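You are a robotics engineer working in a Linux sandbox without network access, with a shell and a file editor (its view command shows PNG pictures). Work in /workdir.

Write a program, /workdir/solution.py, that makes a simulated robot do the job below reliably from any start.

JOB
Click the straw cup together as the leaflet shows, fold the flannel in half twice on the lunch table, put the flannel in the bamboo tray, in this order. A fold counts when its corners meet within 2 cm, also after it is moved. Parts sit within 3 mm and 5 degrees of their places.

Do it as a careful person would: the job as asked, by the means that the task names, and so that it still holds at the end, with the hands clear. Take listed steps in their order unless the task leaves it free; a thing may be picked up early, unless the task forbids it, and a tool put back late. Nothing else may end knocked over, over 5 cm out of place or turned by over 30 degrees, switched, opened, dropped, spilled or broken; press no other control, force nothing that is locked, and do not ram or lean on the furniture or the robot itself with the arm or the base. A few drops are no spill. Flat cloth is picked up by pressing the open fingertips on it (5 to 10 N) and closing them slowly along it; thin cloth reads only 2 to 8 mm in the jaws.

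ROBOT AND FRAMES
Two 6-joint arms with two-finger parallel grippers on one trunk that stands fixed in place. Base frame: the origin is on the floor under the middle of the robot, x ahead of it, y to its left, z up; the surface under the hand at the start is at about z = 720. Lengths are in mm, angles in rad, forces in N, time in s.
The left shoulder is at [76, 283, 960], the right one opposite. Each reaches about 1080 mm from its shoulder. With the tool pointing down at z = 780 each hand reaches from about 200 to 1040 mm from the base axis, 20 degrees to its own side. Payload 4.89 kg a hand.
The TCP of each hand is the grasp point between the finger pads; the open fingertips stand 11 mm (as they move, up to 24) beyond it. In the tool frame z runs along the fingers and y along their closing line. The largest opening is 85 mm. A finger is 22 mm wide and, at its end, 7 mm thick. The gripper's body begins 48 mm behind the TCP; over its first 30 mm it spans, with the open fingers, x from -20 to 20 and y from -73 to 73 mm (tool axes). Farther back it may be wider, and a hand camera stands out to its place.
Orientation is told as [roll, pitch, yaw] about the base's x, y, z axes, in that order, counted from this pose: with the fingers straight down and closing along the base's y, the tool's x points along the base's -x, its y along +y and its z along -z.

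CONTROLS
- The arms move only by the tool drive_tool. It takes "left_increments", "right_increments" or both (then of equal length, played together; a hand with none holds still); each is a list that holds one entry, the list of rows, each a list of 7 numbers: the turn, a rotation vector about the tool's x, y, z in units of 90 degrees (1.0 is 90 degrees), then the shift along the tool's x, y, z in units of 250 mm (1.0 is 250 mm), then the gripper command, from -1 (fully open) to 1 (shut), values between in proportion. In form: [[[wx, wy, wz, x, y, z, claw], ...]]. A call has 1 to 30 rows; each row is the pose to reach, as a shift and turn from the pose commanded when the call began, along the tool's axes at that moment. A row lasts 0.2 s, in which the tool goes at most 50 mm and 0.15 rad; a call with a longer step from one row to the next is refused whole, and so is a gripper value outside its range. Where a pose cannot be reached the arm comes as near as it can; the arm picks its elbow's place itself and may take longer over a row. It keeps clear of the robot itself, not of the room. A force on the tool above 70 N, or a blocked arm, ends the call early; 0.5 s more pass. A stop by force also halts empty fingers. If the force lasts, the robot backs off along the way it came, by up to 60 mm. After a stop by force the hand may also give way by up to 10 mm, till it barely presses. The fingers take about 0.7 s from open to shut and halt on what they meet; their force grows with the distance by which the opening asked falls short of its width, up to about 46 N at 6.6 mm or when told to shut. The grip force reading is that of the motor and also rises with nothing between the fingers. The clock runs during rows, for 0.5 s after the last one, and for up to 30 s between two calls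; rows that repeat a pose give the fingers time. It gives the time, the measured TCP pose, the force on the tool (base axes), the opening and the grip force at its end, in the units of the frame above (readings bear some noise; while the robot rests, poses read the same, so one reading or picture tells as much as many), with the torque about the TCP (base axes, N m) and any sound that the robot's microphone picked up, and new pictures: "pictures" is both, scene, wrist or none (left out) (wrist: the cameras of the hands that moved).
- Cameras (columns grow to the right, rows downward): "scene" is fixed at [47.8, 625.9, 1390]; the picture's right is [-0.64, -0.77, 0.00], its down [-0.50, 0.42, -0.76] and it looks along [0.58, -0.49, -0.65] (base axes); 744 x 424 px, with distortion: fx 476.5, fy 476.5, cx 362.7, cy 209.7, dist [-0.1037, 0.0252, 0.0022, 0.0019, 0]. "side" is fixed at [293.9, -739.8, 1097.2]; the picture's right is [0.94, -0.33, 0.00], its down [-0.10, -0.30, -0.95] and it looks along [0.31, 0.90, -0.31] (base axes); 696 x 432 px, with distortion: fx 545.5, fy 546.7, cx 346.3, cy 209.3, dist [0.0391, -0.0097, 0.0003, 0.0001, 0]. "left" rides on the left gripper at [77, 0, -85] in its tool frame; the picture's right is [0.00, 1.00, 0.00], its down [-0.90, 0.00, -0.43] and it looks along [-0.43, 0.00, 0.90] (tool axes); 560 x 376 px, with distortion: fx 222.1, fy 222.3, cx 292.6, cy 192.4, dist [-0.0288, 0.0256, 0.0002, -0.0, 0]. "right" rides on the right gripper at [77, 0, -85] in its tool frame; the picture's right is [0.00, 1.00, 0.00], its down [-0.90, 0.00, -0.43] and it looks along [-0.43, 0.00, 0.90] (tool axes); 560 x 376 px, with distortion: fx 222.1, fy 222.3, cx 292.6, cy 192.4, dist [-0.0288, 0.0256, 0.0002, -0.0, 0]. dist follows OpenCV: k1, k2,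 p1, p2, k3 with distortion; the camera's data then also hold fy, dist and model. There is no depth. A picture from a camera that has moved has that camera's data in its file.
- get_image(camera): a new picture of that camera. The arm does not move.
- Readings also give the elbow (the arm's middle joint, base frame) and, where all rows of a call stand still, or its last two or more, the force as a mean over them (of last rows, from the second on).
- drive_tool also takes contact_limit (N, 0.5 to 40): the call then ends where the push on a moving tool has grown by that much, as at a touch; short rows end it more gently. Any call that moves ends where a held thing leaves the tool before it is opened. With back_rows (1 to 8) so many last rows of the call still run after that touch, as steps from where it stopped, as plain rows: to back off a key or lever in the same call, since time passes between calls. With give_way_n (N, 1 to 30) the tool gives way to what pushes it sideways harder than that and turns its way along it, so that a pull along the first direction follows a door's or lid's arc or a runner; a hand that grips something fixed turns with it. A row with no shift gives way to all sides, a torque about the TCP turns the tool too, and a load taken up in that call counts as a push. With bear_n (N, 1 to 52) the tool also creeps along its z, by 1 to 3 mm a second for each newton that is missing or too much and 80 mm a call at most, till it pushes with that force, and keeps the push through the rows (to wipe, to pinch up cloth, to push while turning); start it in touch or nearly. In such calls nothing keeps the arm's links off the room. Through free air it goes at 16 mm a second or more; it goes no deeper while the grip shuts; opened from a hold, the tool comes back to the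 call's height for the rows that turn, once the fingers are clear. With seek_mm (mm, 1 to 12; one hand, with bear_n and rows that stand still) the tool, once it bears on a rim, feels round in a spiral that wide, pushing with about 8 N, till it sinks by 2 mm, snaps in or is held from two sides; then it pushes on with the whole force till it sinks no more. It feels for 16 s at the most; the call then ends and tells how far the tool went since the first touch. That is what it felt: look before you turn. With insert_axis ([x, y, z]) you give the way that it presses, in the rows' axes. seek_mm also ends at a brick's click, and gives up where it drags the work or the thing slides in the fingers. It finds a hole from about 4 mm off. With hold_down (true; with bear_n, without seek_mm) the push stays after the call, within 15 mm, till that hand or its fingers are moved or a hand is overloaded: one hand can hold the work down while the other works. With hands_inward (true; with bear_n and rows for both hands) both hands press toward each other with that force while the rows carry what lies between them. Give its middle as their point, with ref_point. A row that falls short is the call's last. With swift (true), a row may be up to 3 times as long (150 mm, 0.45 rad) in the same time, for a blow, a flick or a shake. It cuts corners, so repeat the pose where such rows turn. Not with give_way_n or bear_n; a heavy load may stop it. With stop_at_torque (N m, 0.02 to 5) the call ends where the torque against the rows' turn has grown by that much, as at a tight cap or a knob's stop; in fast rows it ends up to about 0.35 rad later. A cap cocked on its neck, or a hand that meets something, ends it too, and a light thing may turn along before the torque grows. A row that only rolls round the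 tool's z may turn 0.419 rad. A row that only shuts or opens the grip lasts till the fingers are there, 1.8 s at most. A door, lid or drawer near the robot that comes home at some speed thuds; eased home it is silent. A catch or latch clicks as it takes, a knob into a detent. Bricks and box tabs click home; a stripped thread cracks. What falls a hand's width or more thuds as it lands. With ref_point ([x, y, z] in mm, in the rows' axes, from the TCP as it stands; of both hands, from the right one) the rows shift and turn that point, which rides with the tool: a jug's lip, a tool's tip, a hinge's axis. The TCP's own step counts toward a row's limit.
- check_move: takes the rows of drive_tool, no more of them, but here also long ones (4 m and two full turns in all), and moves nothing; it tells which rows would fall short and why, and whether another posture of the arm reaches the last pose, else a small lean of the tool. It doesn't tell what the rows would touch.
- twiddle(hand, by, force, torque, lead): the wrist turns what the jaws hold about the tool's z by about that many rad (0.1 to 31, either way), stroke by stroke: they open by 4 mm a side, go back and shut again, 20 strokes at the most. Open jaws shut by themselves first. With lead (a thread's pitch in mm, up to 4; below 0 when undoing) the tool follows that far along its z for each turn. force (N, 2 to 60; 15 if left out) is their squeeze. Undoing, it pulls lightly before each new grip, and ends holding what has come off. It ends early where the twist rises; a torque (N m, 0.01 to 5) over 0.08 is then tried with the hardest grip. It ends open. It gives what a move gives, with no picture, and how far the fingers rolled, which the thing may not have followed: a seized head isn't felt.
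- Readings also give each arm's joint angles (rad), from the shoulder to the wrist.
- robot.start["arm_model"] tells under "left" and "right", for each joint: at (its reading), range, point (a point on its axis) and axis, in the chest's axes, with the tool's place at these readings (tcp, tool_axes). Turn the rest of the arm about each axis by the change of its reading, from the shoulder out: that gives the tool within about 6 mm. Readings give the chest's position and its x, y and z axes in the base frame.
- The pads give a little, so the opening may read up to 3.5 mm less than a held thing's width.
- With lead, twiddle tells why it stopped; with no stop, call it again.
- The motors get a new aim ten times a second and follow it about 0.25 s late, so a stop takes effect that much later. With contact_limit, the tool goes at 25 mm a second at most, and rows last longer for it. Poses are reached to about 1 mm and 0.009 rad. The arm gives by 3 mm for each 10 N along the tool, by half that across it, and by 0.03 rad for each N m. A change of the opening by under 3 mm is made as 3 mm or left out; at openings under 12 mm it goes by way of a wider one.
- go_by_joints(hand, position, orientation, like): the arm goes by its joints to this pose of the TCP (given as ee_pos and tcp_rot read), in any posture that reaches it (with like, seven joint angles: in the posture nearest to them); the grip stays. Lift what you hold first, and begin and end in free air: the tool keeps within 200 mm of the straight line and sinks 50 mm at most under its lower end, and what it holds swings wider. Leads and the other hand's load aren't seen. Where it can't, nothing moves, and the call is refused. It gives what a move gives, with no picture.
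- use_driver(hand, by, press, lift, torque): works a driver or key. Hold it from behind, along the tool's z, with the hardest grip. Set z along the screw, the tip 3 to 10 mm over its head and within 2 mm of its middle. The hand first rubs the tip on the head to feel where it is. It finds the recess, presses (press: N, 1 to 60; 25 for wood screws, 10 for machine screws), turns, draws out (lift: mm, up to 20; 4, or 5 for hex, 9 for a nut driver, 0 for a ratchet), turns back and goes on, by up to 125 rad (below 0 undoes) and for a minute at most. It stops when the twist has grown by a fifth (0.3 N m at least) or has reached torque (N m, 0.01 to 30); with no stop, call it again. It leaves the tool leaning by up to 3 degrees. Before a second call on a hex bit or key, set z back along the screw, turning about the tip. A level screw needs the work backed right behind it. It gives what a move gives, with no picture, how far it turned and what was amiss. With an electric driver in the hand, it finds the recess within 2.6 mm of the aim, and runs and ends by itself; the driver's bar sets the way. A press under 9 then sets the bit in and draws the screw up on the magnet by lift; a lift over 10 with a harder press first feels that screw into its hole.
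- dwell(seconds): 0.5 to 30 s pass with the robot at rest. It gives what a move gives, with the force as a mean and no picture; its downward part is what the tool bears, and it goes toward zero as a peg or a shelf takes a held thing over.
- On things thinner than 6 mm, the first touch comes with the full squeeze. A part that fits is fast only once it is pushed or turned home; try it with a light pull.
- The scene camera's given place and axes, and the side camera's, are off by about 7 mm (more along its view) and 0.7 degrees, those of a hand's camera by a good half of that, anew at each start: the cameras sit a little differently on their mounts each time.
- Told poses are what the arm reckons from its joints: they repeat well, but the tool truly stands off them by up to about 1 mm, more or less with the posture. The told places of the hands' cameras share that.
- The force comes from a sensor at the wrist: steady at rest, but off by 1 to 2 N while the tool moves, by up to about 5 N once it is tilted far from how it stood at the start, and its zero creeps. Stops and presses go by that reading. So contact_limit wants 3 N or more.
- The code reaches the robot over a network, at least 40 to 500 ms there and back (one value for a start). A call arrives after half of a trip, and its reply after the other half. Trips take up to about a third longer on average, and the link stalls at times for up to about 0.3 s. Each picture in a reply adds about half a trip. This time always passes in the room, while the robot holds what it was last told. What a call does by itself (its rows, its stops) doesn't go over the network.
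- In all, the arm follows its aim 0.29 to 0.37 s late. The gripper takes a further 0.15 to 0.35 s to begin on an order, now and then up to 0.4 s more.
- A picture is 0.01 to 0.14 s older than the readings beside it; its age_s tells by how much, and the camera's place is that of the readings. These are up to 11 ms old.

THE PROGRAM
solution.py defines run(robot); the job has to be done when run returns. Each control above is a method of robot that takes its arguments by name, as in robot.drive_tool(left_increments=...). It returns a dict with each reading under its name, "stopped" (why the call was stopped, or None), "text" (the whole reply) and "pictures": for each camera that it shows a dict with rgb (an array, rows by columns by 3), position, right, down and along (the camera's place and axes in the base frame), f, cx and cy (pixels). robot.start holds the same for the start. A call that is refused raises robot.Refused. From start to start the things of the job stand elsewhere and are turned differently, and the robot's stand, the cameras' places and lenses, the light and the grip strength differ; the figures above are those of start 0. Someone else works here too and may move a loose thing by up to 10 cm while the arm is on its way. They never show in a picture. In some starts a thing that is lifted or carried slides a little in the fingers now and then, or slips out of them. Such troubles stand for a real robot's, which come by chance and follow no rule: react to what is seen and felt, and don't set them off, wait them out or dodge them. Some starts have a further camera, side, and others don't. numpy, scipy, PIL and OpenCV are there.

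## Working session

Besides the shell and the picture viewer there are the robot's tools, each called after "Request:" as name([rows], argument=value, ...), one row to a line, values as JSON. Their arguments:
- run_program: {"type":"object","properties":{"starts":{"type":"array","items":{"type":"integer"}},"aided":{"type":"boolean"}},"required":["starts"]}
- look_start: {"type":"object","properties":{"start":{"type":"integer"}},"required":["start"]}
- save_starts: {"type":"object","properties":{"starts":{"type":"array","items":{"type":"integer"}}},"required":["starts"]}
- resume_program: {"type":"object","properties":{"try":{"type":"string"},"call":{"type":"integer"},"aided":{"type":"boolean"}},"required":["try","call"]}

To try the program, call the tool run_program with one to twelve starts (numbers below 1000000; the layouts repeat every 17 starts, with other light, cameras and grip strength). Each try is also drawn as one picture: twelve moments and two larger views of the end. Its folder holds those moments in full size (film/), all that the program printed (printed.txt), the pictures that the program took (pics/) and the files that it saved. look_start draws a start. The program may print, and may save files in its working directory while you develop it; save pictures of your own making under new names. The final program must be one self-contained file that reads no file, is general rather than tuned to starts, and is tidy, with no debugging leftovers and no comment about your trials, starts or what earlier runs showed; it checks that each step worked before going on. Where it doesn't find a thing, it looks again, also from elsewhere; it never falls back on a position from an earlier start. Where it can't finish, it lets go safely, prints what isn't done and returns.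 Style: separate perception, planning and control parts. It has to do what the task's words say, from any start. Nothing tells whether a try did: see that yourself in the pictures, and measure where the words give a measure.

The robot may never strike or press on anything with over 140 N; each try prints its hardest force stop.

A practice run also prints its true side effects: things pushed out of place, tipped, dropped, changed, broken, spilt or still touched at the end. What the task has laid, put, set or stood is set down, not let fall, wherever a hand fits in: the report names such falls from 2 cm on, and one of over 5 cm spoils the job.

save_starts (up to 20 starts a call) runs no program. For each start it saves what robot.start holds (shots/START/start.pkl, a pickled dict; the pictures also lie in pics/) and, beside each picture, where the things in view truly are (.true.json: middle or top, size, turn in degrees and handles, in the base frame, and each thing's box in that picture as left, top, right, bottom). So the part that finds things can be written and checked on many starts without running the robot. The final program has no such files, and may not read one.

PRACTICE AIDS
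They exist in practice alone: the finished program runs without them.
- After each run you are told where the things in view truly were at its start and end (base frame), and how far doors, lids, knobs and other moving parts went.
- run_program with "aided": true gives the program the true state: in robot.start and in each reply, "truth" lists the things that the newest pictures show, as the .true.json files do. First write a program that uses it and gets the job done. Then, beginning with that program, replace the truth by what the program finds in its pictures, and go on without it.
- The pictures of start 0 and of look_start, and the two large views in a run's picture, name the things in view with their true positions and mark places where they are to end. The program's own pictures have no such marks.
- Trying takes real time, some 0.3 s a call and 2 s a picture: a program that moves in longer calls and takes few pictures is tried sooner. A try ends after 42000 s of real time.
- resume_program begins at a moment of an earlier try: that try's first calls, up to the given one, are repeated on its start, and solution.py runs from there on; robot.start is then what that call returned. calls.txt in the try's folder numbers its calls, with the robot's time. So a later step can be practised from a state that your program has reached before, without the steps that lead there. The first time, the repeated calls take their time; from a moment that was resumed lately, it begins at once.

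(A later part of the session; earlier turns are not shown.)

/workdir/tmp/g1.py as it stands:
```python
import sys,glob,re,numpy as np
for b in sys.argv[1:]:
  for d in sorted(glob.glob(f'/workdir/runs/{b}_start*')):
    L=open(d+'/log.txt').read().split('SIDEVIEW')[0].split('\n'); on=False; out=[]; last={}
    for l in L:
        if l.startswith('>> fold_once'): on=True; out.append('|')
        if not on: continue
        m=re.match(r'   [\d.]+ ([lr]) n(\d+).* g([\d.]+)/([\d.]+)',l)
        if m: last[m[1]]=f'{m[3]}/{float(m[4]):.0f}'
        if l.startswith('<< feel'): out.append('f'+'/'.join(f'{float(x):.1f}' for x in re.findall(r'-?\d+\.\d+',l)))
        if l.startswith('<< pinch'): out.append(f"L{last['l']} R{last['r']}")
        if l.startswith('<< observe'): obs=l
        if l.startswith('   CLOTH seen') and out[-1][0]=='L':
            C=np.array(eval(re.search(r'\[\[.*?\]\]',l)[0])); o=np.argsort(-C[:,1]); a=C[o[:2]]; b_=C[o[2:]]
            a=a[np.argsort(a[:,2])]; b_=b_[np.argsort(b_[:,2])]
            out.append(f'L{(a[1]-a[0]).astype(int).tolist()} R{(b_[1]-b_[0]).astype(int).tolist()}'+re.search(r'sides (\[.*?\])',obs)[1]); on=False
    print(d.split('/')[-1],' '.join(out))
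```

Request:
run_program(starts=[340,341,342,343,344,345,346,347,348,349,350,351], aided=true)

```text
start 340: the program ran to its end; ended at 358 s after 104 calls; force stops 0; side effects: none; picture: runs/040_start340/film.png
truly, at the start (base frame, mm): two-handled cup holder middle [649.0, -45.0, 756.0], turned -11.0 degrees; white cup liner middle [646.0, -169.0, 773.0], turned -93.0 degrees; purple name band middle [639.0, -264.0, 735.0], turned -93.0 degrees; blue straw middle [644.0, -342.0, 790.0], turned -93.0 degrees; yellow cup lid middle [556.0, -168.0, 742.0], turned -93.0 degrees; pink mouthpiece middle [548.0, -252.0, 743.0], turned -93.0 degrees; green straw cover middle [549.0, -322.0, 762.0], turned -93.0 degrees; flannel middle [595.0, 195.0, 738.0], its own corners [[499.0, 207.0, 723.0], [582.0, 133.0, 723.0], [771.0, 226.0, 723.0], [561.0, 301.0, 725.0]], 38% lying open; lunch table top [750.0, 100.0, 720.0], turned 180.0 degrees; cloth tray top [519.0, 421.0, 725.0], turned -70.0 degrees; cup parts board middle [598.0, -245.0, 742.0], turned -93.0 degrees; bamboo tray middle [519.0, 421.0, 729.0], turned -70.0 degrees
truly, at the end (base frame, mm): two-handled cup holder middle [449.0, -421.0, 756.0], turned -90.0 degrees; white cup liner middle [646.0, -169.0, 773.0], turned -93.0 degrees; purple name band middle [639.0, -264.0, 735.0], turned -93.0 degrees; blue straw middle [644.0, -342.0, 790.0], turned -93.0 degrees; yellow cup lid middle [556.0, -168.0, 742.0], turned -93.0 degrees; pink mouthpiece middle [548.0, -252.0, 743.0], turned -93.0 degrees; green straw cover middle [549.0, -322.0, 762.0], turned -93.0 degrees; flannel middle [531.0, 433.0, 738.0], its own corners [[555.0, 524.0, 728.0], [541.0, 525.0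, 747.0], [560.0, 521.0, 737.0], [551.0, 522.0, 733.0]], 27% lying open; lunch table top [750.0, 100.0, 720.0], turned 180.0 degrees; cloth tray top [519.0, 421.0, 725.0], turned -70.0 degrees; bamboo tray middle [519.0, 421.0, 729.0], turned -70.0 degrees; cup parts board middle [598.0, -245.0, 742.0], turned -93.0 degrees; straw cup leaflet middle [914.0, 163.0, 853.0], turned -75.0 degrees

start 341: the program ran to its end; ended at 353 s after 101 calls; force stops 0; side effects: none; picture: runs/040_start341/film.png
truly, at the start (base frame, mm): two-handled cup holder middle [673.0, -20.0, 756.0], turned 111.0 degrees; white cup liner middle [690.0, -167.0, 773.0], turned -90.0 degrees; purple name band middle [687.0, -263.0, 735.0], turned -90.0 degrees; blue straw middle [695.0, -340.0, 790.0], turned -90.0 degrees; yellow cup lid middle [600.0, -170.0, 742.0], turned -90.0 degrees; pink mouthpiece middle [595.0, -255.0, 743.0], turned -90.0 degrees; green straw cover middle [600.0, -325.0, 762.0], turned -90.0 degrees; flannel middle [645.0, 195.0, 738.0], its own corners [[549.0, 207.0, 723.0], [632.0, 133.0, 723.0], [821.0, 226.0, 723.0], [611.0, 301.0, 725.0]], 38% lying open; lunch table top [800.0, 100.0, 720.0], turned 180.0 degrees; cloth tray top [665.0, 436.0, 725.0], turned -86.0 degrees; bamboo tray middle [665.0, 436.0, 729.0], turned -86.0 degrees; cup parts board middle [645.0, -245.0, 742.0], turned -90.0 degrees
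truly, at the end (base frame, mm): two-handled cup holder middle [496.0, -421.0, 756.0], turned 90.0 degrees; white cup liner middle [690.0, -167.0, 773.0], turned -90.0 degrees; purple name band middle [687.0, -263.0, 735.0], turned -90.0 degrees; blue straw middle [695.0, -340.0, 790.0], turned -90.0 degrees; yellow cup lid middle [600.0, -170.0, 742.0], turned -90.0 degrees; pink mouthpiece middle [595.0, -255.0, 743.0], turned -90.0 degrees; green straw cover middle [600.0, -325.0, 762.0], turned -90.0 degrees; flannel middle [672.0, 441.0, 736.0], its own corners [[721.0, 522.0, 728.0], [707.0, 525.0, 744.0], [733.0, 512.0, 738.0], [724.0, 522.0, 740.0]], 27% lying open; lunch table top [800.0, 100.0, 720.0], turned 180.0 degrees; cloth tray top [665.0, 436.0, 725.0], turned -86.0 degrees; bamboo tray middle [665.0, 436.0, 729.0], turned -86.0 degrees; cup parts board middle [645.0, -245.0, 742.0], turned -90.0 degrees

start 342: the program ran to its end; ended at 345 s after 102 calls; force stops 0; side effects: none; picture: runs/040_start342/film.png
truly, at the start (base frame, mm): two-handled cup holder middle [623.0, -55.0, 756.0], turned -2.0 degrees; white cup liner middle [590.0, -217.0, 773.0], turned -90.0 degrees; purple name band middle [587.0, -313.0, 735.0], turned -90.0 degrees; blue straw middle [595.0, -390.0, 790.0], turned -90.0 degrees; yellow cup lid middle [500.0, -220.0, 742.0], turned -90.0 degrees; pink mouthpiece middle [495.0, -305.0, 743.0], turned -90.0 degrees; green straw cover middle [500.0, -375.0, 762.0], turned -90.0 degrees; flannel middle [545.0, 143.0, 740.0], its own corners [[450.0, 157.0, 723.0], [532.0, 83.0, 723.0], [719.0, 176.0, 723.0], [507.0, 241.0, 757.0]], 35% lying open; lunch table top [700.0, 50.0, 720.0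], turned 180.0 degrees; cloth tray top [563.0, 322.0, 725.0], turned -93.0 degrees; bamboo tray middle [563.0, 322.0, 729.0], turned -93.0 degrees; straw cup leaflet middle [868.0, 147.0, 853.0], turned -104.0 degrees; cup parts board middle [545.0, -295.0, 742.0], turned -90.0 degrees
truly, at the end (base frame, mm): two-handled cup holder middle [398.0, -470.0, 756.0], turned -90.0 degrees; white cup liner middle [590.0, -217.0, 773.0], turned -90.0 degrees; purple name band middle [587.0, -313.0, 735.0], turned -90.0 degrees; blue straw middle [595.0, -390.0, 790.0], turned -90.0 degrees; yellow cup lid middle [500.0, -220.0, 742.0], turned -90.0 degrees; pink mouthpiece middle [495.0, -305.0, 743.0], turned -90.0 degrees; green straw cover middle [500.0, -375.0, 762.0], turned -90.0 degrees; flannel middle [568.0, 321.0, 738.0], its own corners [[617.0, 395.0, 728.0], [619.0, 403.0, 749.0], [619.0, 397.0, 740.0], [631.0, 397.0, 730.0]], 27% lying open; lunch table top [700.0, 50.0, 720.0], turned 180.0 degrees; cloth tray top [563.0, 322.0, 725.0], turned -93.0 degrees; bamboo tray middle [563.0, 322.0, 729.0], turned -93.0 degrees; cup parts board middle [545.0, -295.0, 742.0], turned -90.0 degrees; straw cup leaflet middle [868.0, 147.0, 853.0], turned -104.0 degrees

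start 343: the program ran to its end; ended at 364 s after 97 calls; force stops 0; side effects: none; picture: runs/040_start343/film.png
truly, at the start (base frame, mm): two-handled cup holder middle [764.0, -62.0, 756.0], turned -139.0 degrees; white cup liner middle [761.0, -222.0, 773.0], turned -95.0 degrees; purple name band middle [750.0, -317.0, 735.0], turned -95.0 degrees; blue straw middle [752.0, -395.0, 790.0], turned -95.0 degrees; yellow cup lid middle [671.0, -218.0, 742.0], turned -95.0 degrees; pink mouthpiece middle [659.0, -302.0, 743.0], turned -95.0 degrees; green straw cover middle [658.0, -372.0, 762.0], turned -95.0 degrees; flannel middle [695.0, 145.0, 738.0], its own corners [[599.0, 157.0, 723.0], [682.0, 83.0, 723.0], [871.0, 176.0, 723.0], [661.0, 251.0, 725.0]], 38% lying open; lunch table top [850.0, 50.0, 720.0], turned 180.0 degrees; cloth tray top [612.0, 354.0, 725.0], turned -65.0 degrees; cup parts board middle [710.0, -296.0, 742.0], turned -95.0 degrees; bamboo tray middle [612.0, 354.0, 729.0], turned -65.0 degrees
truly, at the end (base frame, mm): two-handled cup holder middle [547.0, -478.0, 756.0], turned -90.0 degrees; white cup liner middle [761.0, -222.0, 773.0], turned -95.0 degrees; purple name band middle [750.0, -317.0, 735.0], turned -95.0 degrees; blue straw middle [752.0, -395.0, 790.0], turned -95.0 degrees; yellow cup lid middle [671.0, -218.0, 742.0], turned -95.0 degrees; pink mouthpiece middle [659.0, -302.0, 743.0], turned -95.0 degrees; green straw cover middle [658.0, -372.0, 762.0], turned -95.0 degrees; flannel middle [617.0, 362.0, 737.0], its own corners [[651.0, 450.0, 728.0], [644.0, 448.0, 745.0], [663.0, 445.0, 735.0], [662.0, 447.0, 729.0]], 28% lying open; lunch table top [850.0, 50.0, 720.0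], turned 180.0 degrees; cloth tray top [612.0, 354.0, 725.0], turned -65.0 degrees; bamboo tray middle [612.0, 354.0, 729.0], turned -65.0 degrees; cup parts board middle [710.0, -296.0, 742.0], turned -95.0 degrees

start 344: the program ran to its end; ended at 391 s after 113 calls; force stops 0; side effects: none; picture: runs/040_start344/film.png
truly, at the start (base frame, mm): two-handled cup holder middle [733.0, -114.0, 756.0], turned 162.0 degrees; white cup liner middle [740.0, -267.0, 773.0], turned -90.0 degrees; purple name band middle [737.0, -363.0, 735.0], turned -90.0 degrees; blue straw middle [745.0, -440.0, 790.0], turned -90.0 degrees; yellow cup lid middle [650.0, -270.0, 742.0], turned -90.0 degrees; pink mouthpiece middle [586.0, -273.0, 728.0], turned -20.0 degrees; green straw cover middle [650.0, -425.0, 762.0], turned -90.0 degrees; flannel middle [695.0, 95.0, 738.0], its own corners [[599.0, 107.0, 723.0], [682.0, 33.0, 723.0], [871.0, 127.0, 723.0], [661.0, 202.0, 725.0]], 38% lying open; lunch table top [850.0, 0.0, 720.0], turned -180.0 degrees; cloth tray top [611.0, 342.0, 725.0], turned -60.0 degrees; cup parts board middle [695.0, -345.0, 742.0], turned -90.0 degrees; bamboo tray middle [611.0, 342.0, 729.0], turned -60.0 degrees
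truly, at the end (base frame, mm): two-handled cup holder middle [546.0, -523.0, 756.0], turned 90.0 degrees; white cup liner middle [740.0, -267.0, 773.0], turned -90.0 degrees; purple name band middle [737.0, -363.0, 735.0], turned -90.0 degrees; blue straw middle [745.0, -440.0, 790.0], turned -90.0 degrees; yellow cup lid middle [650.0, -270.0, 742.0], turned -90.0 degrees; pink mouthpiece middle [586.0, -273.0, 728.0], turned -20.0 degrees; green straw cover middle [650.0, -425.0, 762.0], turned -90.0 degrees; flannel middle [608.0, 354.0, 737.0], its own corners [[632.0, 449.0, 728.0], [630.0, 441.0, 746.0], [635.0, 443.0, 739.0], [641.0, 445.0, 733.0]], 27% lying open; lunch table top [850.0, 0.0, 720.0], turned -180.0 degrees; cloth tray top [611.0, 342.0, 725.0], turned -60.0 degrees; bamboo tray middle [611.0, 342.0, 729.0], turned -60.0 degrees; cup parts board middle [695.0, -345.0, 742.0], turned -90.0 degrees

start 345: the program ran to its end; ended at 347 s after 101 calls; force stops 0; side effects: none; picture: runs/040_start345/film.png
truly, at the start (base frame, mm): two-handled cup holder middle [703.0, -32.0, 756.0], turned 85.0 degrees; white cup liner middle [746.0, -168.0, 773.0], turned -94.0 degrees; purple name band middle [736.0, -263.0, 735.0], turned -94.0 degrees; blue straw middle [739.0, -341.0, 790.0], turned -94.0 degrees; yellow cup lid middle [656.0, -165.0, 742.0], turned -94.0 degrees; pink mouthpiece middle [645.0, -249.0, 743.0], turned -94.0 degrees; green straw cover middle [645.0, -319.0, 762.0], turned -94.0 degrees; flannel middle [696.0, 194.0, 739.0], its own corners [[600.0, 207.0, 723.0], [682.0, 133.0, 723.0], [871.0, 224.0, 723.0], [663.0, 288.0, 757.0]], 36% lying open; lunch table top [850.0, 100.0, 720.0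], turned 180.0 degrees; cloth tray top [705.0, 381.0, 725.0], turned -86.0 degrees; cup parts board middle [696.0, -243.0, 742.0], turned -94.0 degrees; bamboo tray middle [705.0, 381.0, 729.0], turned -86.0 degrees
truly, at the end (base frame, mm): two-handled cup holder middle [546.0, -423.0, 756.0], turned 90.0 degrees; white cup liner middle [746.0, -168.0, 773.0], turned -94.0 degrees; purple name band middle [736.0, -263.0, 735.0], turned -94.0 degrees; blue straw middle [739.0, -341.0, 790.0], turned -94.0 degrees; yellow cup lid middle [656.0, -165.0, 742.0], turned -94.0 degrees; pink mouthpiece middle [645.0, -249.0, 743.0], turned -94.0 degrees; green straw cover middle [645.0, -319.0, 762.0], turned -94.0 degrees; flannel middle [710.0, 387.0, 737.0], its own corners [[752.0, 465.0, 728.0], [739.0, 475.0, 746.0], [769.0, 466.0, 737.0], [755.0, 470.0, 738.0]], 28% lying open; lunch table top [850.0, 100.0, 720.0], turned 180.0 degrees; cloth tray top [705.0, 381.0, 725.0], turned -86.0 degrees; bamboo tray middle [705.0, 381.0, 729.0], turned -86.0 degrees; cup parts board middle [696.0, -243.0, 742.0], turned -94.0 degrees; straw cup leaflet middle [1005.0, 68.0, 853.0], turned -102.0 degrees

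start 346: the program ran to its end; ended at 376 s after 96 calls; force stops 0; side effects: none; picture: runs/040_start346/film.png
truly, at the start (base frame, mm): two-handled cup holder middle [713.0, -18.0, 756.0], turned 83.0 degrees; white cup liner middle [745.0, -168.0, 773.0], turned -84.0 degrees; purple name band middle [751.0, -263.0, 735.0], turned -84.0 degrees; blue straw middle [767.0, -339.0, 790.0], turned -84.0 degrees; yellow cup lid middle [656.0, -179.0, 742.0], turned -84.0 degrees; pink mouthpiece middle [577.0, -191.0, 728.0], turned -60.0 degrees; green straw cover middle [671.0, -334.0, 762.0], turned -84.0 degrees; flannel middle [695.0, 195.0, 738.0], its own corners [[599.0, 207.0, 723.0], [682.0, 133.0, 723.0], [871.0, 226.0, 723.0], [665.0, 300.0, 724.0]], 37% lying open; lunch table top [850.0, 100.0, 720.0], turned 180.0 degrees; cloth tray top [651.0, 406.0, 725.0], turned -83.0 degrees; bamboo tray middle [651.0, 406.0, 729.0], turned -83.0 degrees; cup parts board middle [708.0, -250.0, 742.0], turned -84.0 degrees
truly, at the end (base frame, mm): two-handled cup holder middle [546.0, -430.0, 756.0], turned 90.0 degrees; white cup liner middle [745.0, -168.0, 773.0], turned -84.0 degrees; purple name band middle [751.0, -263.0, 735.0], turned -84.0 degrees; blue straw middle [767.0, -339.0, 790.0], turned -84.0 degrees; yellow cup lid middle [656.0, -179.0, 742.0], turned -84.0 degrees; pink mouthpiece middle [577.0, -191.0, 728.0], turned -60.0 degrees; green straw cover middle [671.0, -334.0, 762.0], turned -84.0 degrees; flannel middle [643.0, 414.0, 737.0], its own corners [[685.0, 497.0, 728.0], [688.0, 496.0, 749.0], [709.0, 487.0, 737.0], [692.0, 492.0, 729.0]], 28% lying open; lunch table top [850.0, 100.0, 720.0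], turned 180.0 degrees; cloth tray top [651.0, 406.0, 725.0], turned -83.0 degrees; bamboo tray middle [651.0, 406.0, 729.0], turned -83.0 degrees; cup parts board middle [708.0, -250.0, 742.0], turned -84.0 degrees; straw cup leaflet middle [1029.0, 120.0, 853.0], turned -104.0 degrees

start 347: the program ran to its end; ended at 399 s after 124 calls; force stops 0; side effects: none; picture: runs/040_start347/film.png
truly, at the start (base frame, mm): two-handled cup holder middle [690.0, -163.0, 756.0], turned 174.0 degrees; white cup liner middle [690.0, -317.0, 773.0], turned -90.0 degrees; purple name band middle [731.0, -418.0, 734.0], turned -90.0 degrees; blue straw middle [695.0, -490.0, 790.0], turned -90.0 degrees; yellow cup lid middle [600.0, -320.0, 742.0], turned -90.0 degrees; pink mouthpiece middle [755.0, -325.0, 728.0], turned -67.0 degrees; green straw cover middle [600.0, -475.0, 762.0], turned -90.0 degrees; flannel middle [646.0, 39.0, 741.0], its own corners [[523.0, 43.0, 729.0], [632.0, -13.0, 723.0], [795.0, 11.0, 724.0], [627.0, 156.0, 728.0]], 34% lying open; lunch table top [800.0, -50.0, 720.0], turned -180.0 degrees; cloth tray top [647.0, 211.0, 725.0], turned -78.0 degrees; cup parts board middle [645.0, -395.0, 742.0], turned -90.0 degrees; bamboo tray middle [647.0, 211.0, 729.0], turned -78.0 degrees
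truly, at the end (base frame, mm): two-handled cup holder middle [498.0, -570.0, 756.0], turned 90.0 degrees; white cup liner middle [694.0, -329.0, 773.0], turned -86.0 degrees; purple name band middle [731.0, -418.0, 734.0], turned -90.0 degrees; blue straw middle [695.0, -490.0, 790.0], turned -90.0 degrees; yellow cup lid middle [600.0, -320.0, 742.0], turned -90.0 degrees; pink mouthpiece middle [755.0, -325.0, 728.0], turned -67.0 degrees; green straw cover middle [600.0, -475.0, 762.0], turned -90.0 degrees; flannel middle [637.0, 208.0, 739.0], its own corners [[702.0, 282.0, 728.0], [690.0, 289.0, 736.0], [690.0, 285.0, 743.0], [682.0, 277.0, 728.0]], 25% lying open; lunch table top [800.0, -50.0, 720.0], turned -180.0 degrees; cloth tray top [647.0, 211.0, 725.0], turned -78.0 degrees; bamboo tray middle [647.0, 211.0, 729.0], turned -78.0 degrees; cup parts board middle [645.0, -395.0, 742.0], turned -90.0 degrees; straw cup leaflet middle [975.0, -120.0, 853.0], turned -103.0 degrees

start 348: the program ran to its end; ended at 334 s after 102 calls; force stops 0; side effects: none; picture: runs/040_start348/film.png
truly, at the start (base frame, mm): two-handled cup holder middle [749.0, 29.0, 756.0], turned -30.0 degrees; white cup liner middle [738.0, -118.0, 773.0], turned -91.0 degrees; purple name band middle [734.0, -214.0, 735.0], turned -91.0 degrees; blue straw middle [742.0, -291.0, 790.0], turned -91.0 degrees; yellow cup lid middle [648.0, -120.0, 742.0], turned -91.0 degrees; pink mouthpiece middle [642.0, -205.0, 743.0], turned -91.0 degrees; green straw cover middle [647.0, -275.0, 762.0], turned -91.0 degrees; flannel middle [696.0, 245.0, 739.0], its own corners [[599.0, 257.0, 723.0], [682.0, 183.0, 723.0], [871.0, 276.0, 723.0],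 [661.0, 352.0, 725.0]], 38% lying open; lunch table top [850.0, 150.0, 720.0], turned -180.0 degrees; cloth tray top [711.0, 453.0, 725.0], turned -101.0 degrees; cup parts board middle [693.0, -196.0, 742.0], turned -91.0 degrees; bamboo tray middle [711.0, 453.0, 729.0], turned -101.0 degrees
truly, at the end (base frame, mm): two-handled cup holder middle [546.0, -371.0, 756.0], turned -90.0 degrees; white cup liner middle [738.0, -118.0, 773.0], turned -91.0 degrees; purple name band middle [734.0, -214.0, 735.0], turned -91.0 degrees; blue straw middle [742.0, -291.0, 790.0], turned -91.0 degrees; yellow cup lid middle [648.0, -120.0, 742.0], turned -91.0 degrees; pink mouthpiece middle [642.0, -205.0, 743.0], turned -91.0 degrees; green straw cover middle [647.0, -275.0, 762.0], turned -91.0 degrees; flannel middle [717.0, 458.0, 737.0], its own corners [[791.0, 516.0, 728.0], [788.0, 515.0, 743.0], [793.0, 508.0, 739.0], [798.0, 515.0, 734.0]], 27% lying open; lunch table top [850.0, 150.0, 720.0], turned -180.0 degrees; cloth tray top [711.0, 453.0, 725.0], turned -101.0 degrees; bamboo tray middle [711.0, 453.0, 729.0], turned -101.0 degrees; cup parts board middle [693.0, -196.0, 742.0], turned -91.0 degrees; straw cup leaflet middle [1020.0, 261.0, 853.0], turned -108.0 degrees

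start 349: the program ran to its end; ended at 317 s after 97 calls; force stops 0; side effects: none; picture: runs/040_start349/film.png
truly, at the start (base frame, mm): two-handled cup holder middle [707.0, -201.0, 756.0], turned -3.0 degrees; white cup liner middle [687.0, -318.0, 773.0], turned -92.0 degrees; purple name band middle [681.0, -414.0, 735.0], turned -92.0 degrees; blue straw middle [686.0, -491.0, 790.0], turned -92.0 degrees; yellow cup lid middle [597.0, -318.0, 742.0], turned -92.0 degrees; pink mouthpiece middle [589.0, -402.0, 743.0], turned -92.0 degrees; green straw cover middle [592.0, -472.0, 762.0], turned -92.0 degrees; flannel middle [645.0, 45.0, 738.0], its own corners [[549.0, 57.0, 723.0], [632.0, -17.0, 723.0], [821.0, 77.0, 723.0], [611.0, 152.0, 725.0]], 38% lying open; lunch table top [800.0, -50.0, 720.0], turned -180.0 degrees; cloth tray top [546.0, 285.0, 725.0], turned -93.0 degrees; bamboo tray middle [546.0, 285.0, 729.0], turned -93.0 degrees; cup parts board middle [640.0, -394.0, 742.0], turned -92.0 degrees; straw cup leaflet middle [978.0, 37.0, 853.0], turned -90.0 degrees
truly, at the end (base frame, mm): two-handled cup holder middle [498.0, -567.0, 756.0], turned -90.0 degrees; white cup liner middle [687.0, -318.0, 773.0], turned -92.0 degrees; purple name band middle [681.0, -414.0, 735.0], turned -92.0 degrees; blue straw middle [686.0, -491.0, 790.0], turned -92.0 degrees; yellow cup lid middle [597.0, -318.0, 742.0], turned -92.0 degrees; pink mouthpiece middle [589.0, -402.0, 743.0], turned -92.0 degrees; green straw cover middle [592.0, -472.0, 762.0], turned -92.0 degrees; flannel middle [533.0, 283.0, 739.0], its own corners [[474.0, 352.0, 728.0], [482.0, 360.0, 743.0], [481.0, 361.0, 736.0], [485.0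, 362.0, 730.0]], 26% lying open; lunch table top [800.0, -50.0, 720.0], turned -180.0 degrees; cloth tray top [546.0, 285.0, 725.0], turned -93.0 degrees; bamboo tray middle [546.0, 285.0, 729.0], turned -93.0 degrees; cup parts board middle [640.0, -394.0, 742.0], turned -92.0 degrees

start 350: the program ran to its end; ended at 349 s after 99 calls; force stops 0; side effects: none; picture: runs/040_start350/film.png
truly, at the start (base frame, mm): two-handled cup holder middle [752.0, -77.0, 756.0], turned -5.0 degrees; white cup liner middle [800.0, -220.0, 769.0], turned 107.0 degrees; purple name band middle [737.0, -313.0, 735.0], turned -90.0 degrees; blue straw middle [745.0, -390.0, 790.0], turned -90.0 degrees; yellow cup lid middle [650.0, -220.0, 742.0], turned -90.0 degrees; pink mouthpiece middle [645.0, -305.0, 743.0], turned -90.0 degrees; green straw cover middle [650.0, -375.0, 762.0], turned -90.0 degrees; flannel middle [695.0, 145.0, 739.0], its own corners [[599.0, 156.0, 723.0], [682.0, 83.0, 723.0], [870.0, 173.0, 723.0], [658.0, 243.0, 744.0]], 37% lying open; lunch table top [850.0, 50.0, 720.0], turned 180.0 degrees; cloth tray top [637.0, 355.0, 725.0], turned -103.0 degrees; bamboo tray middle [637.0, 355.0, 729.0], turned -103.0 degrees; cup parts board middle [695.0, -295.0, 742.0], turned -90.0 degrees; straw cup leaflet middle [1033.0, 112.0, 853.0], turned -80.0 degrees
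truly, at the end (base frame, mm): two-handled cup holder middle [545.0, -471.0, 756.0], turned -90.0 degrees; white cup liner middle [800.0, -220.0, 769.0], turned 107.0 degrees; purple name band middle [737.0, -313.0, 735.0], turned -90.0 degrees; blue straw middle [745.0, -390.0, 790.0], turned -90.0 degrees; yellow cup lid middle [650.0, -220.0, 742.0], turned -90.0 degrees; pink mouthpiece middle [645.0, -305.0, 743.0], turned -90.0 degrees; green straw cover middle [650.0, -375.0, 762.0], turned -90.0 degrees; flannel middle [650.0, 347.0, 738.0], its own corners [[706.0, 422.0, 728.0], [700.0, 427.0, 752.0], [702.0, 423.0, 739.0], [715.0, 420.0, 731.0]], 27% lying open; lunch table top [850.0, 50.0, 720.0], turned 180.0 degrees; cloth tray top [637.0, 355.0, 725.0], turned -103.0 degrees; bamboo tray middle [637.0, 355.0, 729.0], turned -103.0 degrees; cup parts board middle [695.0, -295.0, 742.0], turned -90.0 degrees; straw cup leaflet middle [1033.0, 112.0, 853.0], turned -80.0 degrees

start 351: the program ran to its end; ended at 365 s after 96 calls; force stops 0; side effects: none; picture: runs/040_start351/film.png
truly, at the start (base frame, mm): two-handled cup holder middle [714.0, -121.0, 756.0], turned 93.0 degrees; white cup liner middle [740.0, -267.0, 773.0], turned -90.0 degrees; purple name band middle [737.0, -363.0, 735.0], turned -90.0 degrees; blue straw middle [745.0, -440.0, 790.0], turned -90.0 degrees; yellow cup lid middle [650.0, -270.0, 742.0], turned -90.0 degrees; pink mouthpiece middle [645.0, -355.0, 743.0], turned -90.0 degrees; green straw cover middle [650.0, -425.0, 762.0], turned -90.0 degrees; flannel middle [695.0, 95.0, 738.0], its own corners [[599.0, 107.0, 723.0], [682.0, 33.0, 723.0], [871.0, 126.0, 723.0], [661.0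, 201.0, 725.0]], 38% lying open; lunch table top [850.0, 0.0, 720.0], turned 180.0 degrees; cloth tray top [718.0, 350.0, 725.0], turned -112.0 degrees; bamboo tray middle [718.0, 350.0, 729.0], turned -112.0 degrees; cup parts board middle [695.0, -345.0, 742.0], turned -90.0 degrees
truly, at the end (base frame, mm): two-handled cup holder middle [548.0, -520.0, 756.0], turned 90.0 degrees; white cup liner middle [740.0, -267.0, 773.0], turned -90.0 degrees; purple name band middle [737.0, -363.0, 735.0], turned -90.0 degrees; blue straw middle [745.0, -440.0, 790.0], turned -90.0 degrees; yellow cup lid middle [650.0, -270.0, 742.0], turned -90.0 degrees; pink mouthpiece middle [645.0, -355.0, 743.0], turned -90.0 degrees; green straw cover middle [650.0, -425.0, 762.0], turned -90.0 degrees; flannel middle [713.0, 344.0, 737.0], its own corners [[789.0, 405.0, 728.0], [778.0, 407.0, 752.0], [794.0, 391.0, 739.0], [785.0, 403.0, 734.0]], 27% lying open; lunch table top [850.0, 0.0, 720.0], turned 180.0 degrees; cloth tray top [718.0, 350.0, 725.0], turned -112.0 degrees; bamboo tray middle [718.0, 350.0, 729.0], turned -112.0 degrees; cup parts board middle [695.0, -345.0, 742.0], turned -90.0 degrees; straw cup leaflet middle [1015.0, -1.0, 853.0], turned -80.0 degrees
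```

```bash
cd /workdir; python3 tmp/fs2.py 040; python3 tmp/g1.py 040
```

```text
040_start340 0 
   spread: (0.38 y217 t55) (0.41 y65 t50) f4/-1 g5.6 f4/-0 g6.8 (0.99 y47 t12 [295,293,294,297]r7) 
   fold_o: f4/-1 f5/-1 g4.1 z17,14 g4,5 s-7,29 t26 [285,142,302,145]r6 
   fold_a: f7/-1 g7.1 MAX 8 [[4,-5],[4,3],[2,-4]] z[3,7,11,32] t38 [152,141,149,145]r8 
   put_in: f13/-1 g12.1 MAX 19 [[0,-4],[-5,3],[8,-11]] z[8,13,17,27] t40 [142,158,156,149]r16
040_start341 1 
   spread: (0.38 y217 t55) (0.42 y65 t50) f4/-0 g4.8 f4/-1 g5.7 (1.0 y38 t11 [294,296,296,299]r7) 
   fold_o: SLIDE (1.0 y62 t11 [301,290,299,298]r6) f5/-0 f5/-0 g2.4 z21,13 g-4,5 s-3,24 t23 [295,144,303,146]r10 
   fold_a: f7/-0 g6.9 MAX 13 [[2,2],[1,8],[5,-4]] z[3,9,14,28] t36 [159,146,148,150]r10 
   put_in: f13/-1 g12.0 MAX 29 [[-1,3],[-12,9],[6,-13]] z[8,20,18,24] t36 [153,151,161,162]r16
040_start342 2 
   spread: (0.35 y164 t54) (0.42 y14 t47) f4/-1 g4.0 f4/-0 g3.7 (1.0 y-20 t12 [294,294,296,297]r7) 
   fold_o: SLIDE (1.0 y16 t10 [301,289,297,298]r6) f5/-0 f4/-1 g4.0 z22,16 g-3,1 s0,28 t26 [299,142,296,145]r8 
   fold_a: f8/-0 g6.8 MAX 10 [[2,2],[1,-7],[2,-8]] z[3,14,18,33] t36 [146,156,139,146]r4 
   put_in: f15/-0 g12.1 MAX 14 [[-1,14],[2,2],[8,3]] z[8,10,20,29] t39 [160,149,149,152]r9
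040_start343 3 
   spread: (0.38 y167 t55) (0.41 y18 t49) f4/-1 g5.1 f5/0 g5.8 (1.0 y14 t11 [296,296,297,299]r8) 
   fold_o: f6/0 f4/-1 g3.5 z16,17 g-2,4 s0,29 t27 [296,141,298,147]r7 
   fold_a: f9/1 g6.7 MAX 11 [[0,1],[2,-1],[4,-10]] z[3,9,15,27] t32 [148,150,141,150]r6 
   put_in: f14/0 g12.5 MAX 19 [[-7,9],[-9,9],[1,-7]] z[8,9,15,25] t43 [146,145,159,169]r23
040_start344 4 
   spread: (0.38 y117 t55) (0.41 y-42 t51) f5/0 g4.8 f4/-0 g5.6 (1.0 y-48 t12 [295,296,298,299]r7) 
   fold_o: f4/-0 f5/-0 g2.4 z17,14 g4,5 s1,33 t37 [292,142,300,146]r6 
   fold_a: f7/-0 g6.8 MAX 9 [[6,1],[7,-4],[8,-5]] z[3,9,17,31] t34 [143,156,144,149]r5 
   put_in: f13/-1 g11.6 MAX 12 [[-8,6],[-7,0],[-6,-6]] z[8,13,19,26] t39 [154,154,155,148]r8
040_start345 5 
   spread: (0.36 y213 t55) (0.4 y75 t52) f4/-0 g3.6 f2/-1 g6.1 (1.0 y50 t11 [293,296,296,299]r7) 
   fold_o: SLIDE (1.0 y71 t9 [300,290,299,297]r5) f3/-1 f5/-1 g2.9 z24,13 g-3,6 s-3,27 t29 [294,144,302,145]r7 
   fold_a: f6/-2 g6.5 MAX 18 [[3,2],[-2,13],[0,-5]] z[3,12,13,35] t38 [159,146,149,150]r9 
   put_in: f13/-1 g11.2 MAX 31 [[4,4],[-4,17],[13,-10]] z[8,18,17,26] t37 [146,156,159,162]r22
040_start346 6 
   spread: (0.37 y216 t55) (0.42 y64 t51) f4/-1 g4.0 f4/-1 g6.1 (1.0 y46 t13 [298,294,295,302]r8) 
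   fold_o: f4/-0 f4/-1 g3.6 z14,12 g-2,6 s4,28 t24 [298,144,301,145]r9 
   fold_a: f7/-1 g6.5 MAX 15 [[-2,4],[-1,15],[0,3]] z[3,8,12,32] t36 [160,150,148,148]r8 
   put_in: f14/-1 g10.4 MAX 26 [[-6,6],[-15,21],[-2,3]] z[8,9,17,29] t35 [147,154,158,164]r16
040_start347 7 
   spread: (0.34 y49 t56) (0.36 y-106 t52) f10/0 g6.9 f4/-0 g6.3 (0.91 y-102 t38 [300,270,253,307]r25) 
   spread: (0.91 y-102 t38 [300,270,254,307]r26) f4/-0 g5.9 f4/-0 g4.0 (1.0 y-87 t20 [294,298,299,298]r7) 
   fold_o: f5/-0 f5/0 g2.6 z14,14 g-3,8 s3,27 t26 [302,147,295,145]r12 
   fold_a: f8/-0 g6.9 MAX 7 [[-2,5],[4,2],[-3,3]] z[3,8,14,21] t35 [147,151,140,139]r5 
   put_in: f14/-1 g10.9 MAX 21 [[2,21],[11,10],[7,9]] z[8,8,16,23] t46 [142,137,155,162]r16
040_start348 8 
   spread: (0.38 y267 t55) (0.4 y107 t51) f4/-0 g3.6 f4/0 g8.1 (1.0 y74 t13 [294,295,298,301]r7) 
   fold_o: SLIDE (1.0 y109 t13 [300,288,299,301]r6) f5/0 f5/-0 g2.9 z21,14 g0,2 s3,32 t34 [298,142,298,145]r6 
   fold_a: f8/-0 g6.8 MAX 9 [[2,5],[-2,-2],[1,1]] z[3,11,15,30] t42 [143,157,139,153]r5 
   put_in: f13/-0 g12.5 MAX 10 [[0,7],[-8,3],[-1,-3]] z[8,14,19,23] t35 [156,147,154,152]r7
040_start349 9 
   spread: (0.38 y67 t55) (0.39 y-78 t50) f6/-1 g5.0 f3/-1 g7.9 (0.99 y-73 t11 [296,299,298,294]r7) 
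   fold_o: f4/-1 f4/-1 g3.6 z22,23 g-8,-1 s-3,36 t38 [299,145,299,142]r7 
   fold_a: f7/-1 g6.5 MAX 6 [[-4,2],[-1,-3],[-5,2]] z[3,10,15,33] t42 [142,154,144,144]r7 
   put_in: f13/-1 g11.9 MAX 15 [[-9,12],[-5,10],[-6,9]] z[8,10,16,23] t48 [152,162,161,152]r11
040_start350 10 
   spread: (0.37 y164 t55) (0.39 y19 t55) f4/-1 g3.6 f4/-1 g3.6 (1.0 y-3 t11 [295,297,297,299]r6) 
   fold_o: f5/-0 f5/-1 g2.7 z24,14 g-5,5 s-1,34 t33 [298,142,297,145]r11 
   fold_a: f7/-0 g6.8 MAX 11 [[-1,0],[2,-11],[0,-10]] z[3,19,18,33] t35 [148,155,139,143]r5 
   put_in: f14/-1 g10.9 MAX 17 [[-3,9],[2,-4],[6,-5]] z[8,11,19,32] t39 [161,153,151,154]r12
040_start351 11 
   spread: (0.38 y117 t55) (0.42 y-39 t50) f4/0 g4.0 f4/-0 g8.0 (1.0 y-44 t10 [295,296,299,297]r6) 
   fold_o: f4/-0 f6/0 g2.8 z17,13 g2,5 s-5,32 t27 [291,143,302,146]r9 
   fold_a: f8/-0 g7.2 MAX 8 [[3,-4],[2,4],[-2,-2]] z[3,8,12,35] t40 [153,145,147,141]r10 
   put_in: f14/-0 g12.8 MAX 23 [[-2,-4],[-13,7],[1,-11]] z[8,14,19,32] t39 [144,145,154,151]r15
040_start340 | f4.2/-0.5 f4.7/-0.7 L4.1/4 R4.1/7 L[-4, -7, 14] R[-5, 29, 10][285.0, 142.0, 302.0, 145.0]
040_start341 | f4.7/-0.3 f4.8/-0.3 L4.5/7 R2.4/42 L[4, -3, 18] R[-5, 24, 9][295.0, 144.0, 303.0, 146.0]
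040_start342 | f4.7/-0.2 f4.0/-1.1 L3.7/31 R4.0/4 L[3, 0, 19] R[-1, 28, 12][299.0, 142.0, 296.0, 145.0]
040_start343 | f5.8/0.5 f4.2/-0.6 L2.9/48 R3.5/9 L[2, 0, 13] R[-4, 29, 13][296.0, 141.0, 298.0, 147.0]
040_start344 | f4.5/-0.3 f5.0/-0.2 L3.6/6 R2.4/46 L[-4, 1, 14] R[-5, 33, 10][292.0, 142.0, 300.0, 146.0]
040_start345 | f3.4/-1.4 f4.8/-0.5 L4.0/10 R2.9/22 L[3, -3, 21] R[-6, 27, 9][294.0, 144.0, 302.0, 145.0]
040_start346 | f4.3/-0.4 f4.3/-0.8 L2.9/46 R3.6/7 L[2, 4, 11] R[-6, 28, 8][298.0, 144.0, 301.0, 145.0]
040_start347 | f5.0/-0.1 f5.0/0.1 L3.3/11 R2.6/36 L[3, 3, 11] R[-8, 27, 8][302.0, 147.0, 295.0, 145.0]
040_start348 | f5.2/0.1 f4.8/-0.4 L3.9/4 R2.9/38 L[0, 3, 18] R[-2, 32, 10][298.0, 142.0, 298.0, 145.0]
040_start349 | f4.3/-0.6 f4.2/-0.6 L4.0/8 R3.6/8 L[8, -3, 19] R[1, 36, 19][299.0, 145.0, 299.0, 142.0]
040_start350 | f4.5/-0.4 f4.7/-0.5 L3.2/40 R2.7/40 L[5, -1, 21] R[-5, 34, 10][298.0, 142.0, 297.0, 145.0]
040_start351 | f4.5/-0.0 f5.8/0.4 L4.0/4 R2.8/31 L[-2, -5, 14] R[-5, 32, 9][291.0, 143.0, 302.0, 146.0]
```

```bash
cd /workdir; cat tmp/peek.py; cat tmp/pk3.py; grep -c "CLOTH peek" runs/03[4-9]*/log.txt | tr '\n' ' '; sed -n '/>> put_in_tray/,$p' runs/038_start306/log.txt | cut -c1-190 | head -60
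```

```text
def _fn():
    import sys
    fn = []; f = sys._getframe()
    while f: fn.append(f.f_code.co_name); f = f.f_back
    return set(fn)
_play5 = Rig._play
def _play6(s, poses, lenient, **o):
    fn = _fn()
    on = _T and fn & {'carry_to_tray', 'turn_over'} and not {'look_down', 'feel_heights', 'park'} & fn and 'pictures' not in o
    if on: o['pictures'] = 'wrist'
    r = _play5(s, poses, lenient, **o)
    if on and any('flannel' in t['name'] for t in s.readings.get('truth', [])): _cloth('peek')
    return r
Rig._play = _play6
_rfc = Rig._rows_for_a_call
def _rfc2(arm, rows):
    fn = _fn(); n = _rfc(arm, rows)
    return min(n, 7) if _T and 'fold_once' in fn and 'turn_over' in fn and 'pinch' not in fn else n
Rig._rows_for_a_call = staticmethod(_rfc2)
import sys,glob,re,numpy as np
# second fold: corners at each peek, relative to the bottom corner (x toward the robot, y left)
for d in sorted(glob.glob(f'/workdir/runs/{sys.argv[1]}_start*')):
    L=open(d+'/log.txt').read().split('\n'); stage=None; out=[]; b0=None
    for l in L:
        m=re.match(r'>> (lay_out|fold_once|fold_again|put_in_tray)',l)
        if m: stage=m[1]
        if re.match(r'   [\d.]+ l n',l): P=np.array(eval(re.search(r'> (\[.*?\])',l)[1])); g=re.search(r' g([\d.]+)',l)[1]
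        if l.startswith('   CLOTH'):
            C=np.array(eval(re.search(r'\[\[.*?\]\]',l)[0]))
            if stage=='lay_out': c0=C.mean(0); idx=[int(np.argmax((C-c0)@d)) for d in ([-1,1,0],[1,1,0],[-1,-1,0],[1,-1,0])]
            elif stage=='fold_again' and 'peek' in l:
                C=C[idx]
                if b0 is None: b0=C[0]*[1,1,0]; u=(C[0]-C[2])*[1,1,0]; u/=np.linalg.norm(u); R=np.array([np.cross([0,0,1],u),u,[0,0,1]]).T
                f=lambda v:','.join(f'{x:.0f}' for x in v)
                out.append(f"g{g} T {f((C[2]-P*[1,1,0])@R)} 3 {f((C[3]-P*[1,1,0])@R)}"+(f" B {f((C[0]-b0)@R)[:-2]} h {f((P-b0)@R)}" if len(out)>2 else ''))
    print(d[-3:],' | '.join(out))
runs/034_start238/log.txt:13 runs/034_start239/log.txt:14 runs/034_start240/log.txt:13 runs/034_start241/log.txt:0 runs/034_start243/log.txt:13 runs/034_start244/log.txt:14 runs/034_start249/log.txt:13 runs/034_start250/log.txt:14 runs/034_start251/log.txt:13 runs/034_start252/log.txt:14 runs/034_start253/log.txt:14 runs/034_start254/log.txt:13 runs/035_start255/log.txt:46 runs/035_start256/log.txt:23 runs/035_start257/log.txt:41 runs/035_start258/log.txt:23 runs/035_start260/log.txt:3 runs/035_start261/log.txt:39 runs/035_start266/log.txt:48 runs/035_start267/log.txt:23 runs/035_start268/log.txt:23 runs/035_start269/log.txt:38 runs/035_start270/log.txt:23 runs/035_start271/log.txt:38 runs/036_start272/log.txt:23 runs/036_start273/log.txt:23 runs/036_start274/log.txt:24 runs/036_start275/log.txt:33 runs/036_start277/log.txt:23 runs/036_start278/log.txt:24 runs/036_start283/log.txt:23 runs/036_start284/log.txt:24 runs/036_start285/log.txt:24 runs/036_start286/log.txt:23 runs/036_start287/log.txt:23 runs/036_start288/log.txt:24 runs/037_start289/log.txt:24 runs/037_start290/log.txt:24 runs/037_start291/log.txt:30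 runs/037_start292/log.txt:24 runs/037_start294/log.txt:30 runs/037_start295/log.txt:24 runs/037_start300/log.txt:24 runs/037_start301/log.txt:24 runs/037_start302/log.txt:24 runs/037_start303/log.txt:24 runs/037_start304/log.txt:30 runs/037_start305/log.txt:24 runs/038_start306/log.txt:24 runs/038_start307/log.txt:24 runs/038_start308/log.txt:24 runs/038_start309/log.txt:24 runs/038_start311/log.txt:24 runs/038_start312/log.txt:24 runs/038_start317/log.txt:24 runs/038_start318/log.txt:14 runs/038_start319/log.txt:24 runs/038_start320/log.txt:24 runs/038_start321/log.txt:2 runs/038_start322/log.txt:24 runs/039_start323/log.txt:17 runs/039_start324/log.txt:18 runs/039_start325/log.txt:17 runs/039_start326/log.txt:18 runs/039_start328/log.txt:17 runs/039_start329/log.txt:18 runs/039_start334/log.txt:17 runs/039_start335/log.txt:18 runs/039_start336/log.txt:17 runs/039_start337/log.txt:18 runs/039_start338/log.txt:17 runs/039_start339/log.txt:18 >> put_in_tray
>> carry_to_tray
>> find_tray
   333.2 r n15 [517.0, -380.8, 260.0] > [516.8, -380.8, 259.5] y-0 l0 F[0.6, -0.1, -0.2] g85.1/0.1  
   335.5 l n7 [646.4, 409.2, 305.1] > [648.2, 408.6, 305.3] y-0 l8 F[0.7, -0.8, 0.2] g85.1/0.1 wrist  
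<< find_rectangle (.) Rect([524.2, 414.8, 18.0] 20.0)
<< find_tray  Rect([524.2, 414.8, 18.0] 20.0)
   TRUE tray ([519.0, 421.0, 729.0], 20.0)
>> pinch .
   339.1 l n11 [431.8, 206.4, 54.0] > [432.2, 205.6, 54.2] y46 l6 F[-0.2, -1.1, -0.1] g85.1/0.1 wrist  
   CLOTH peek [[415.0, 231.0, 3.0], [409.0, 224.0, 22.0], [404.0, 231.0, 15.0], [413.0, 233.0, 9.0]] open 0.26 top 36.0 c [482.0, 166.0] max 11
>> feel_heights left .
   340.3 l n2 [431.8, 206.4, 38.0] > [432.0, 206.2, 38.3] y46 l6 F[1.3, -0.5, 0.1] g85.1/0.0  
   342.7 l n12 [431.8, 206.4, 3.0] > [432.8, 206.0, 20.2] y46 l6 F[-0.4, -0.2, 2.4] g85.1/0.7 3.5 stopped in row 9 (left hand): the force on the tool changed by as much as w 
   343.9 l n2 [431.5, 206.7, 26.4] > [431.6, 206.3, 25.6] y46 l16 F[-0.4, -0.7, -0.5] g85.1/0.0  
   345.1 l n12 [431.5, 206.7, -8.6] > [431.2, 206.6, 23.9] y46 l16 F[1.0, -1.1, 0.2] g85.1/0.1 3.5 stopped in row 3 (left hand): the force on the tool changed by as much as w 
<< feel_heights  (14.15, -0.38)
   351.9 l n30 [444.6, 194.1, 25.8] > [443.6, 195.2, 28.8] y46 l17 F[-4.4, 2.7, 10.0] g40.3/2.5 wrist  
   CLOTH peek [[442.0, 206.0, 4.0], [424.0, 204.0, 59.0], [432.0, 204.0, 17.0], [439.0, 208.0, 10.0]] open 0.25 top 59.0 c [482.0, 165.0] max 18
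   357.9 l n25 [451.1, 188.0, 28.5] > [451.3, 188.1, 29.5] y46 l30 F[-1.3, -1.1, 4.6] g12.5/25.4 wrist  
   CLOTH peek [[461.0, 188.0, 8.0], [427.0, 195.0, 58.0], [449.0, 187.0, 20.0], [458.0, 190.0, 13.0]] open 0.22 top 58.0 c [486.0, 162.0] max 35
   359.0 l n2 [451.1, 188.0, 43.5] > [450.8, 188.3, 42.9] y46 l30 F[-0.5, -0.8, -0.5] g12.2/24.2 wrist  
   CLOTH peek [[460.0, 188.0, 22.0], [427.0, 195.0, 72.0], [449.0, 187.0, 34.0], [458.0, 190.0, 27.0]] open 0.22 top 72.0 c [486.0, 162.0] max 34
<< pinch  14.15
   361.2 l n7 [460.5, 179.0, 62.6] > [460.5, 179.3, 63.1] y46 l10 F[1.1, -0.2, -0.6] g11.0/21.4 wrist  
   CLOTH peek [[459.0, 189.0, 44.0], [455.0, 167.0, 99.0], [455.0, 181.0, 57.0], [459.0, 188.0, 49.0]] open 0.22 top 99.0 c [482.0, 166.0] max 22
   365.8 l n19 [524.7, 423.3, 59.6] > [524.9, 423.2, 59.2] y-25 l10 F[1.0, -0.2, 0.8] g11.0/20.9 wrist  
   CLOTH peek [[536.0, 427.0, 40.0], [511.0, 430.0, 95.0], [525.0, 430.0, 53.0], [534.0, 427.0, 45.0]] open 0.22 top 95.0 c [517.0, 394.0] max 25
   368.7 l n10 [536.5, 448.6, 106.5] > [536.7, 448.7, 105.5] y-25 l10 F[0.4, -0.2, -0.2] g70.3/0.1 wrist  
   CLOTH peek [[557.0, 487.0, 8.0], [543.0, 491.0, 27.0], [558.0, 492.0, 18.0], [562.0, 489.0, 13.0]] open 0.27 top 34.0 c [520.0, 401.0] max 19
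>> find_tray
   371.3 l n9 [646.4, 409.2, 305.1] > [645.9, 410.0, 304.3] y-0 l8 F[0.8, -0.6, -0.1] g85.1/0.1 wrist  
<< find_rectangle (.) Rect([524.2, 414.8, 18.0] 20.0)
<< find_tray  Rect([524.2, 414.8, 18.0] 20.0)
   TRUE tray ([519.0, 421.0, 729.0], 20.0)
>> observe left [524.2, 414.8, 18.0] 12 300
   373.9 l n7 [588.6, 414.8, 205.1] > [588.9, 415.7, 204.6] y0 l8 F[0.5, -1.5, -0.3] g85.1/0.0 wrist  
<< find_flannel . Patch(whole True area 0.271 c [523.0, 394.0] hd 21.8 sides [153.0, 151.0, 159.0, 150.0] rag 9 corners [[427.0, 436.0], [480.0, 293.0], [621.0, 348.0], [564.0, 497.0]] tips 
<< observe  Patch(whole True area 0.271 c [523.0, 394.0] hd 21.8 sides [153.0, 151.0, 159.0, 150.0] rag 9 corners [[427.0, 436.0], [480.0, 293.0], [621.0, 348.0], [564.0, 497.0]] tips [[425.
   CLOTH seen [[557.0, 487.0, 8.0], [543.0, 491.0, 27.0], [558.0, 492.0, 18.0], [562.0, 489.0, 13.0]] open 0.27 top 34.0 c [520.0, 401.0] max 19
<< carry_to_tray  Rect([524.2, 414.8, 18.0] 20.0)
>> find_tray
   376.3 l n7 [646.4, 409.2, 305.1] > [647.1, 410.1, 304.4] y-0 l8 F[0.7, -1.0, -0.1] g85.1/0.0 wrist  
<< find_rectangle (.) Rect([523.3, 417.2, 18.0] 20.0)
<< find_tray  Rect([523.3, 417.2, 18.0] 20.0)
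   TRUE tray ([519.0, 421.0, 729.0], 20.0)
TAMPING 18 66.80140686035156
   CLOTH TAMP before [[557.0, 487.0, 8.0], [543.0, 491.0, 27.0], [558.0, 492.0, 18.0], [562.0, 489.0, 13.0]] open 0.27 top 34.0 c [520.0, 401.0] max 19
   379.9 l n12 [552.2, 483.3, 65.7] > [552.7, 483.6, 64.6] y67 l0 F[0.4, -0.9, -0.2] g85.1/0.0  
   382.6 l n8 [552.2, 483.3, 17.7] > [552.8, 483.7, 16.8] y67 l0 F[0.7, -0.3, -0.1] g85.1/0.1 6  
   400.2 l n12 [552.2, 483.3, 28.7] > [553.0, 483.5, 27.3] y67 l0 F[0.6, -1.0, 0.0] g44.1/0.9 wrist  
   CLOTH TAMP in0 [[554.0, 488.0, 8.0], [547.0, 487.0, 31.0], [556.0, 493.0, 19.0], [557.0, 489.0, 13.0]] open 0.27 top 38.0 c [520.0, 401.0] max 11
   402.2 l n6 [552.2, 483.3, 17.7] > [552.8, 483.5, 16.5] y67 l0 F[0.3, -0.5, -0.6] g85.1/0.1 wrist  
   CLOTH TAMP out0 w85 [[554.0, 491.0, 8.0], [542.0, 492.0, 27.0], [556.0, 498.0, 18.0], [558.0, 493.0, 13.0]] open 0.27 top 34.0 c [519.0, 403.0] max 16
   420.0 l n13 [552.2, 483.3, 29.7] > [552.8, 483.4, 28.1] y67 l0 F[0.9, 0.0, -0.5] g35.7/0.0 wrist  
   CLOTH TAMP in4 [[552.0, 492.0, 8.0], [550.0, 484.0, 31.0], [561.0, 489.0, 20.0], [555.0, 491.0, 13.0]] open 0.27 top 43.0 c [520.0, 403.0] max 12
   422.0 l n6 [552.2, 483.3, 17.7] > [552.6, 483.6, 16.8] y67 l0 F[0.1, 0.4, 0.2] g84.7/0.1 wrist  
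   CLOTH TAMP out4 w85 [[555.0, 493.0, 8.0], [543.0, 492.0, 27.0], [557.0, 497.0, 17.0], [560.0, 493.0, 12.0]] open 0.27 top 35.0 c [520.0, 404.0] max 17
   445.2 l n15 [552.2, 483.3, 30.4] > [552.5, 483.2, 29.4] y67 l0 F[0.9, -0.3, -1.1] g28.1/0.8 wrist  
   CLOTH TAMP in8 [[551.0, 493.0, 11.0], [548.0, 484.0, 36.0], [556.0, 493.0, 33.0], [556.0, 493.0, 16.0]] open 0.26 top 48.0 c [520.0, 404.0] max 12
```

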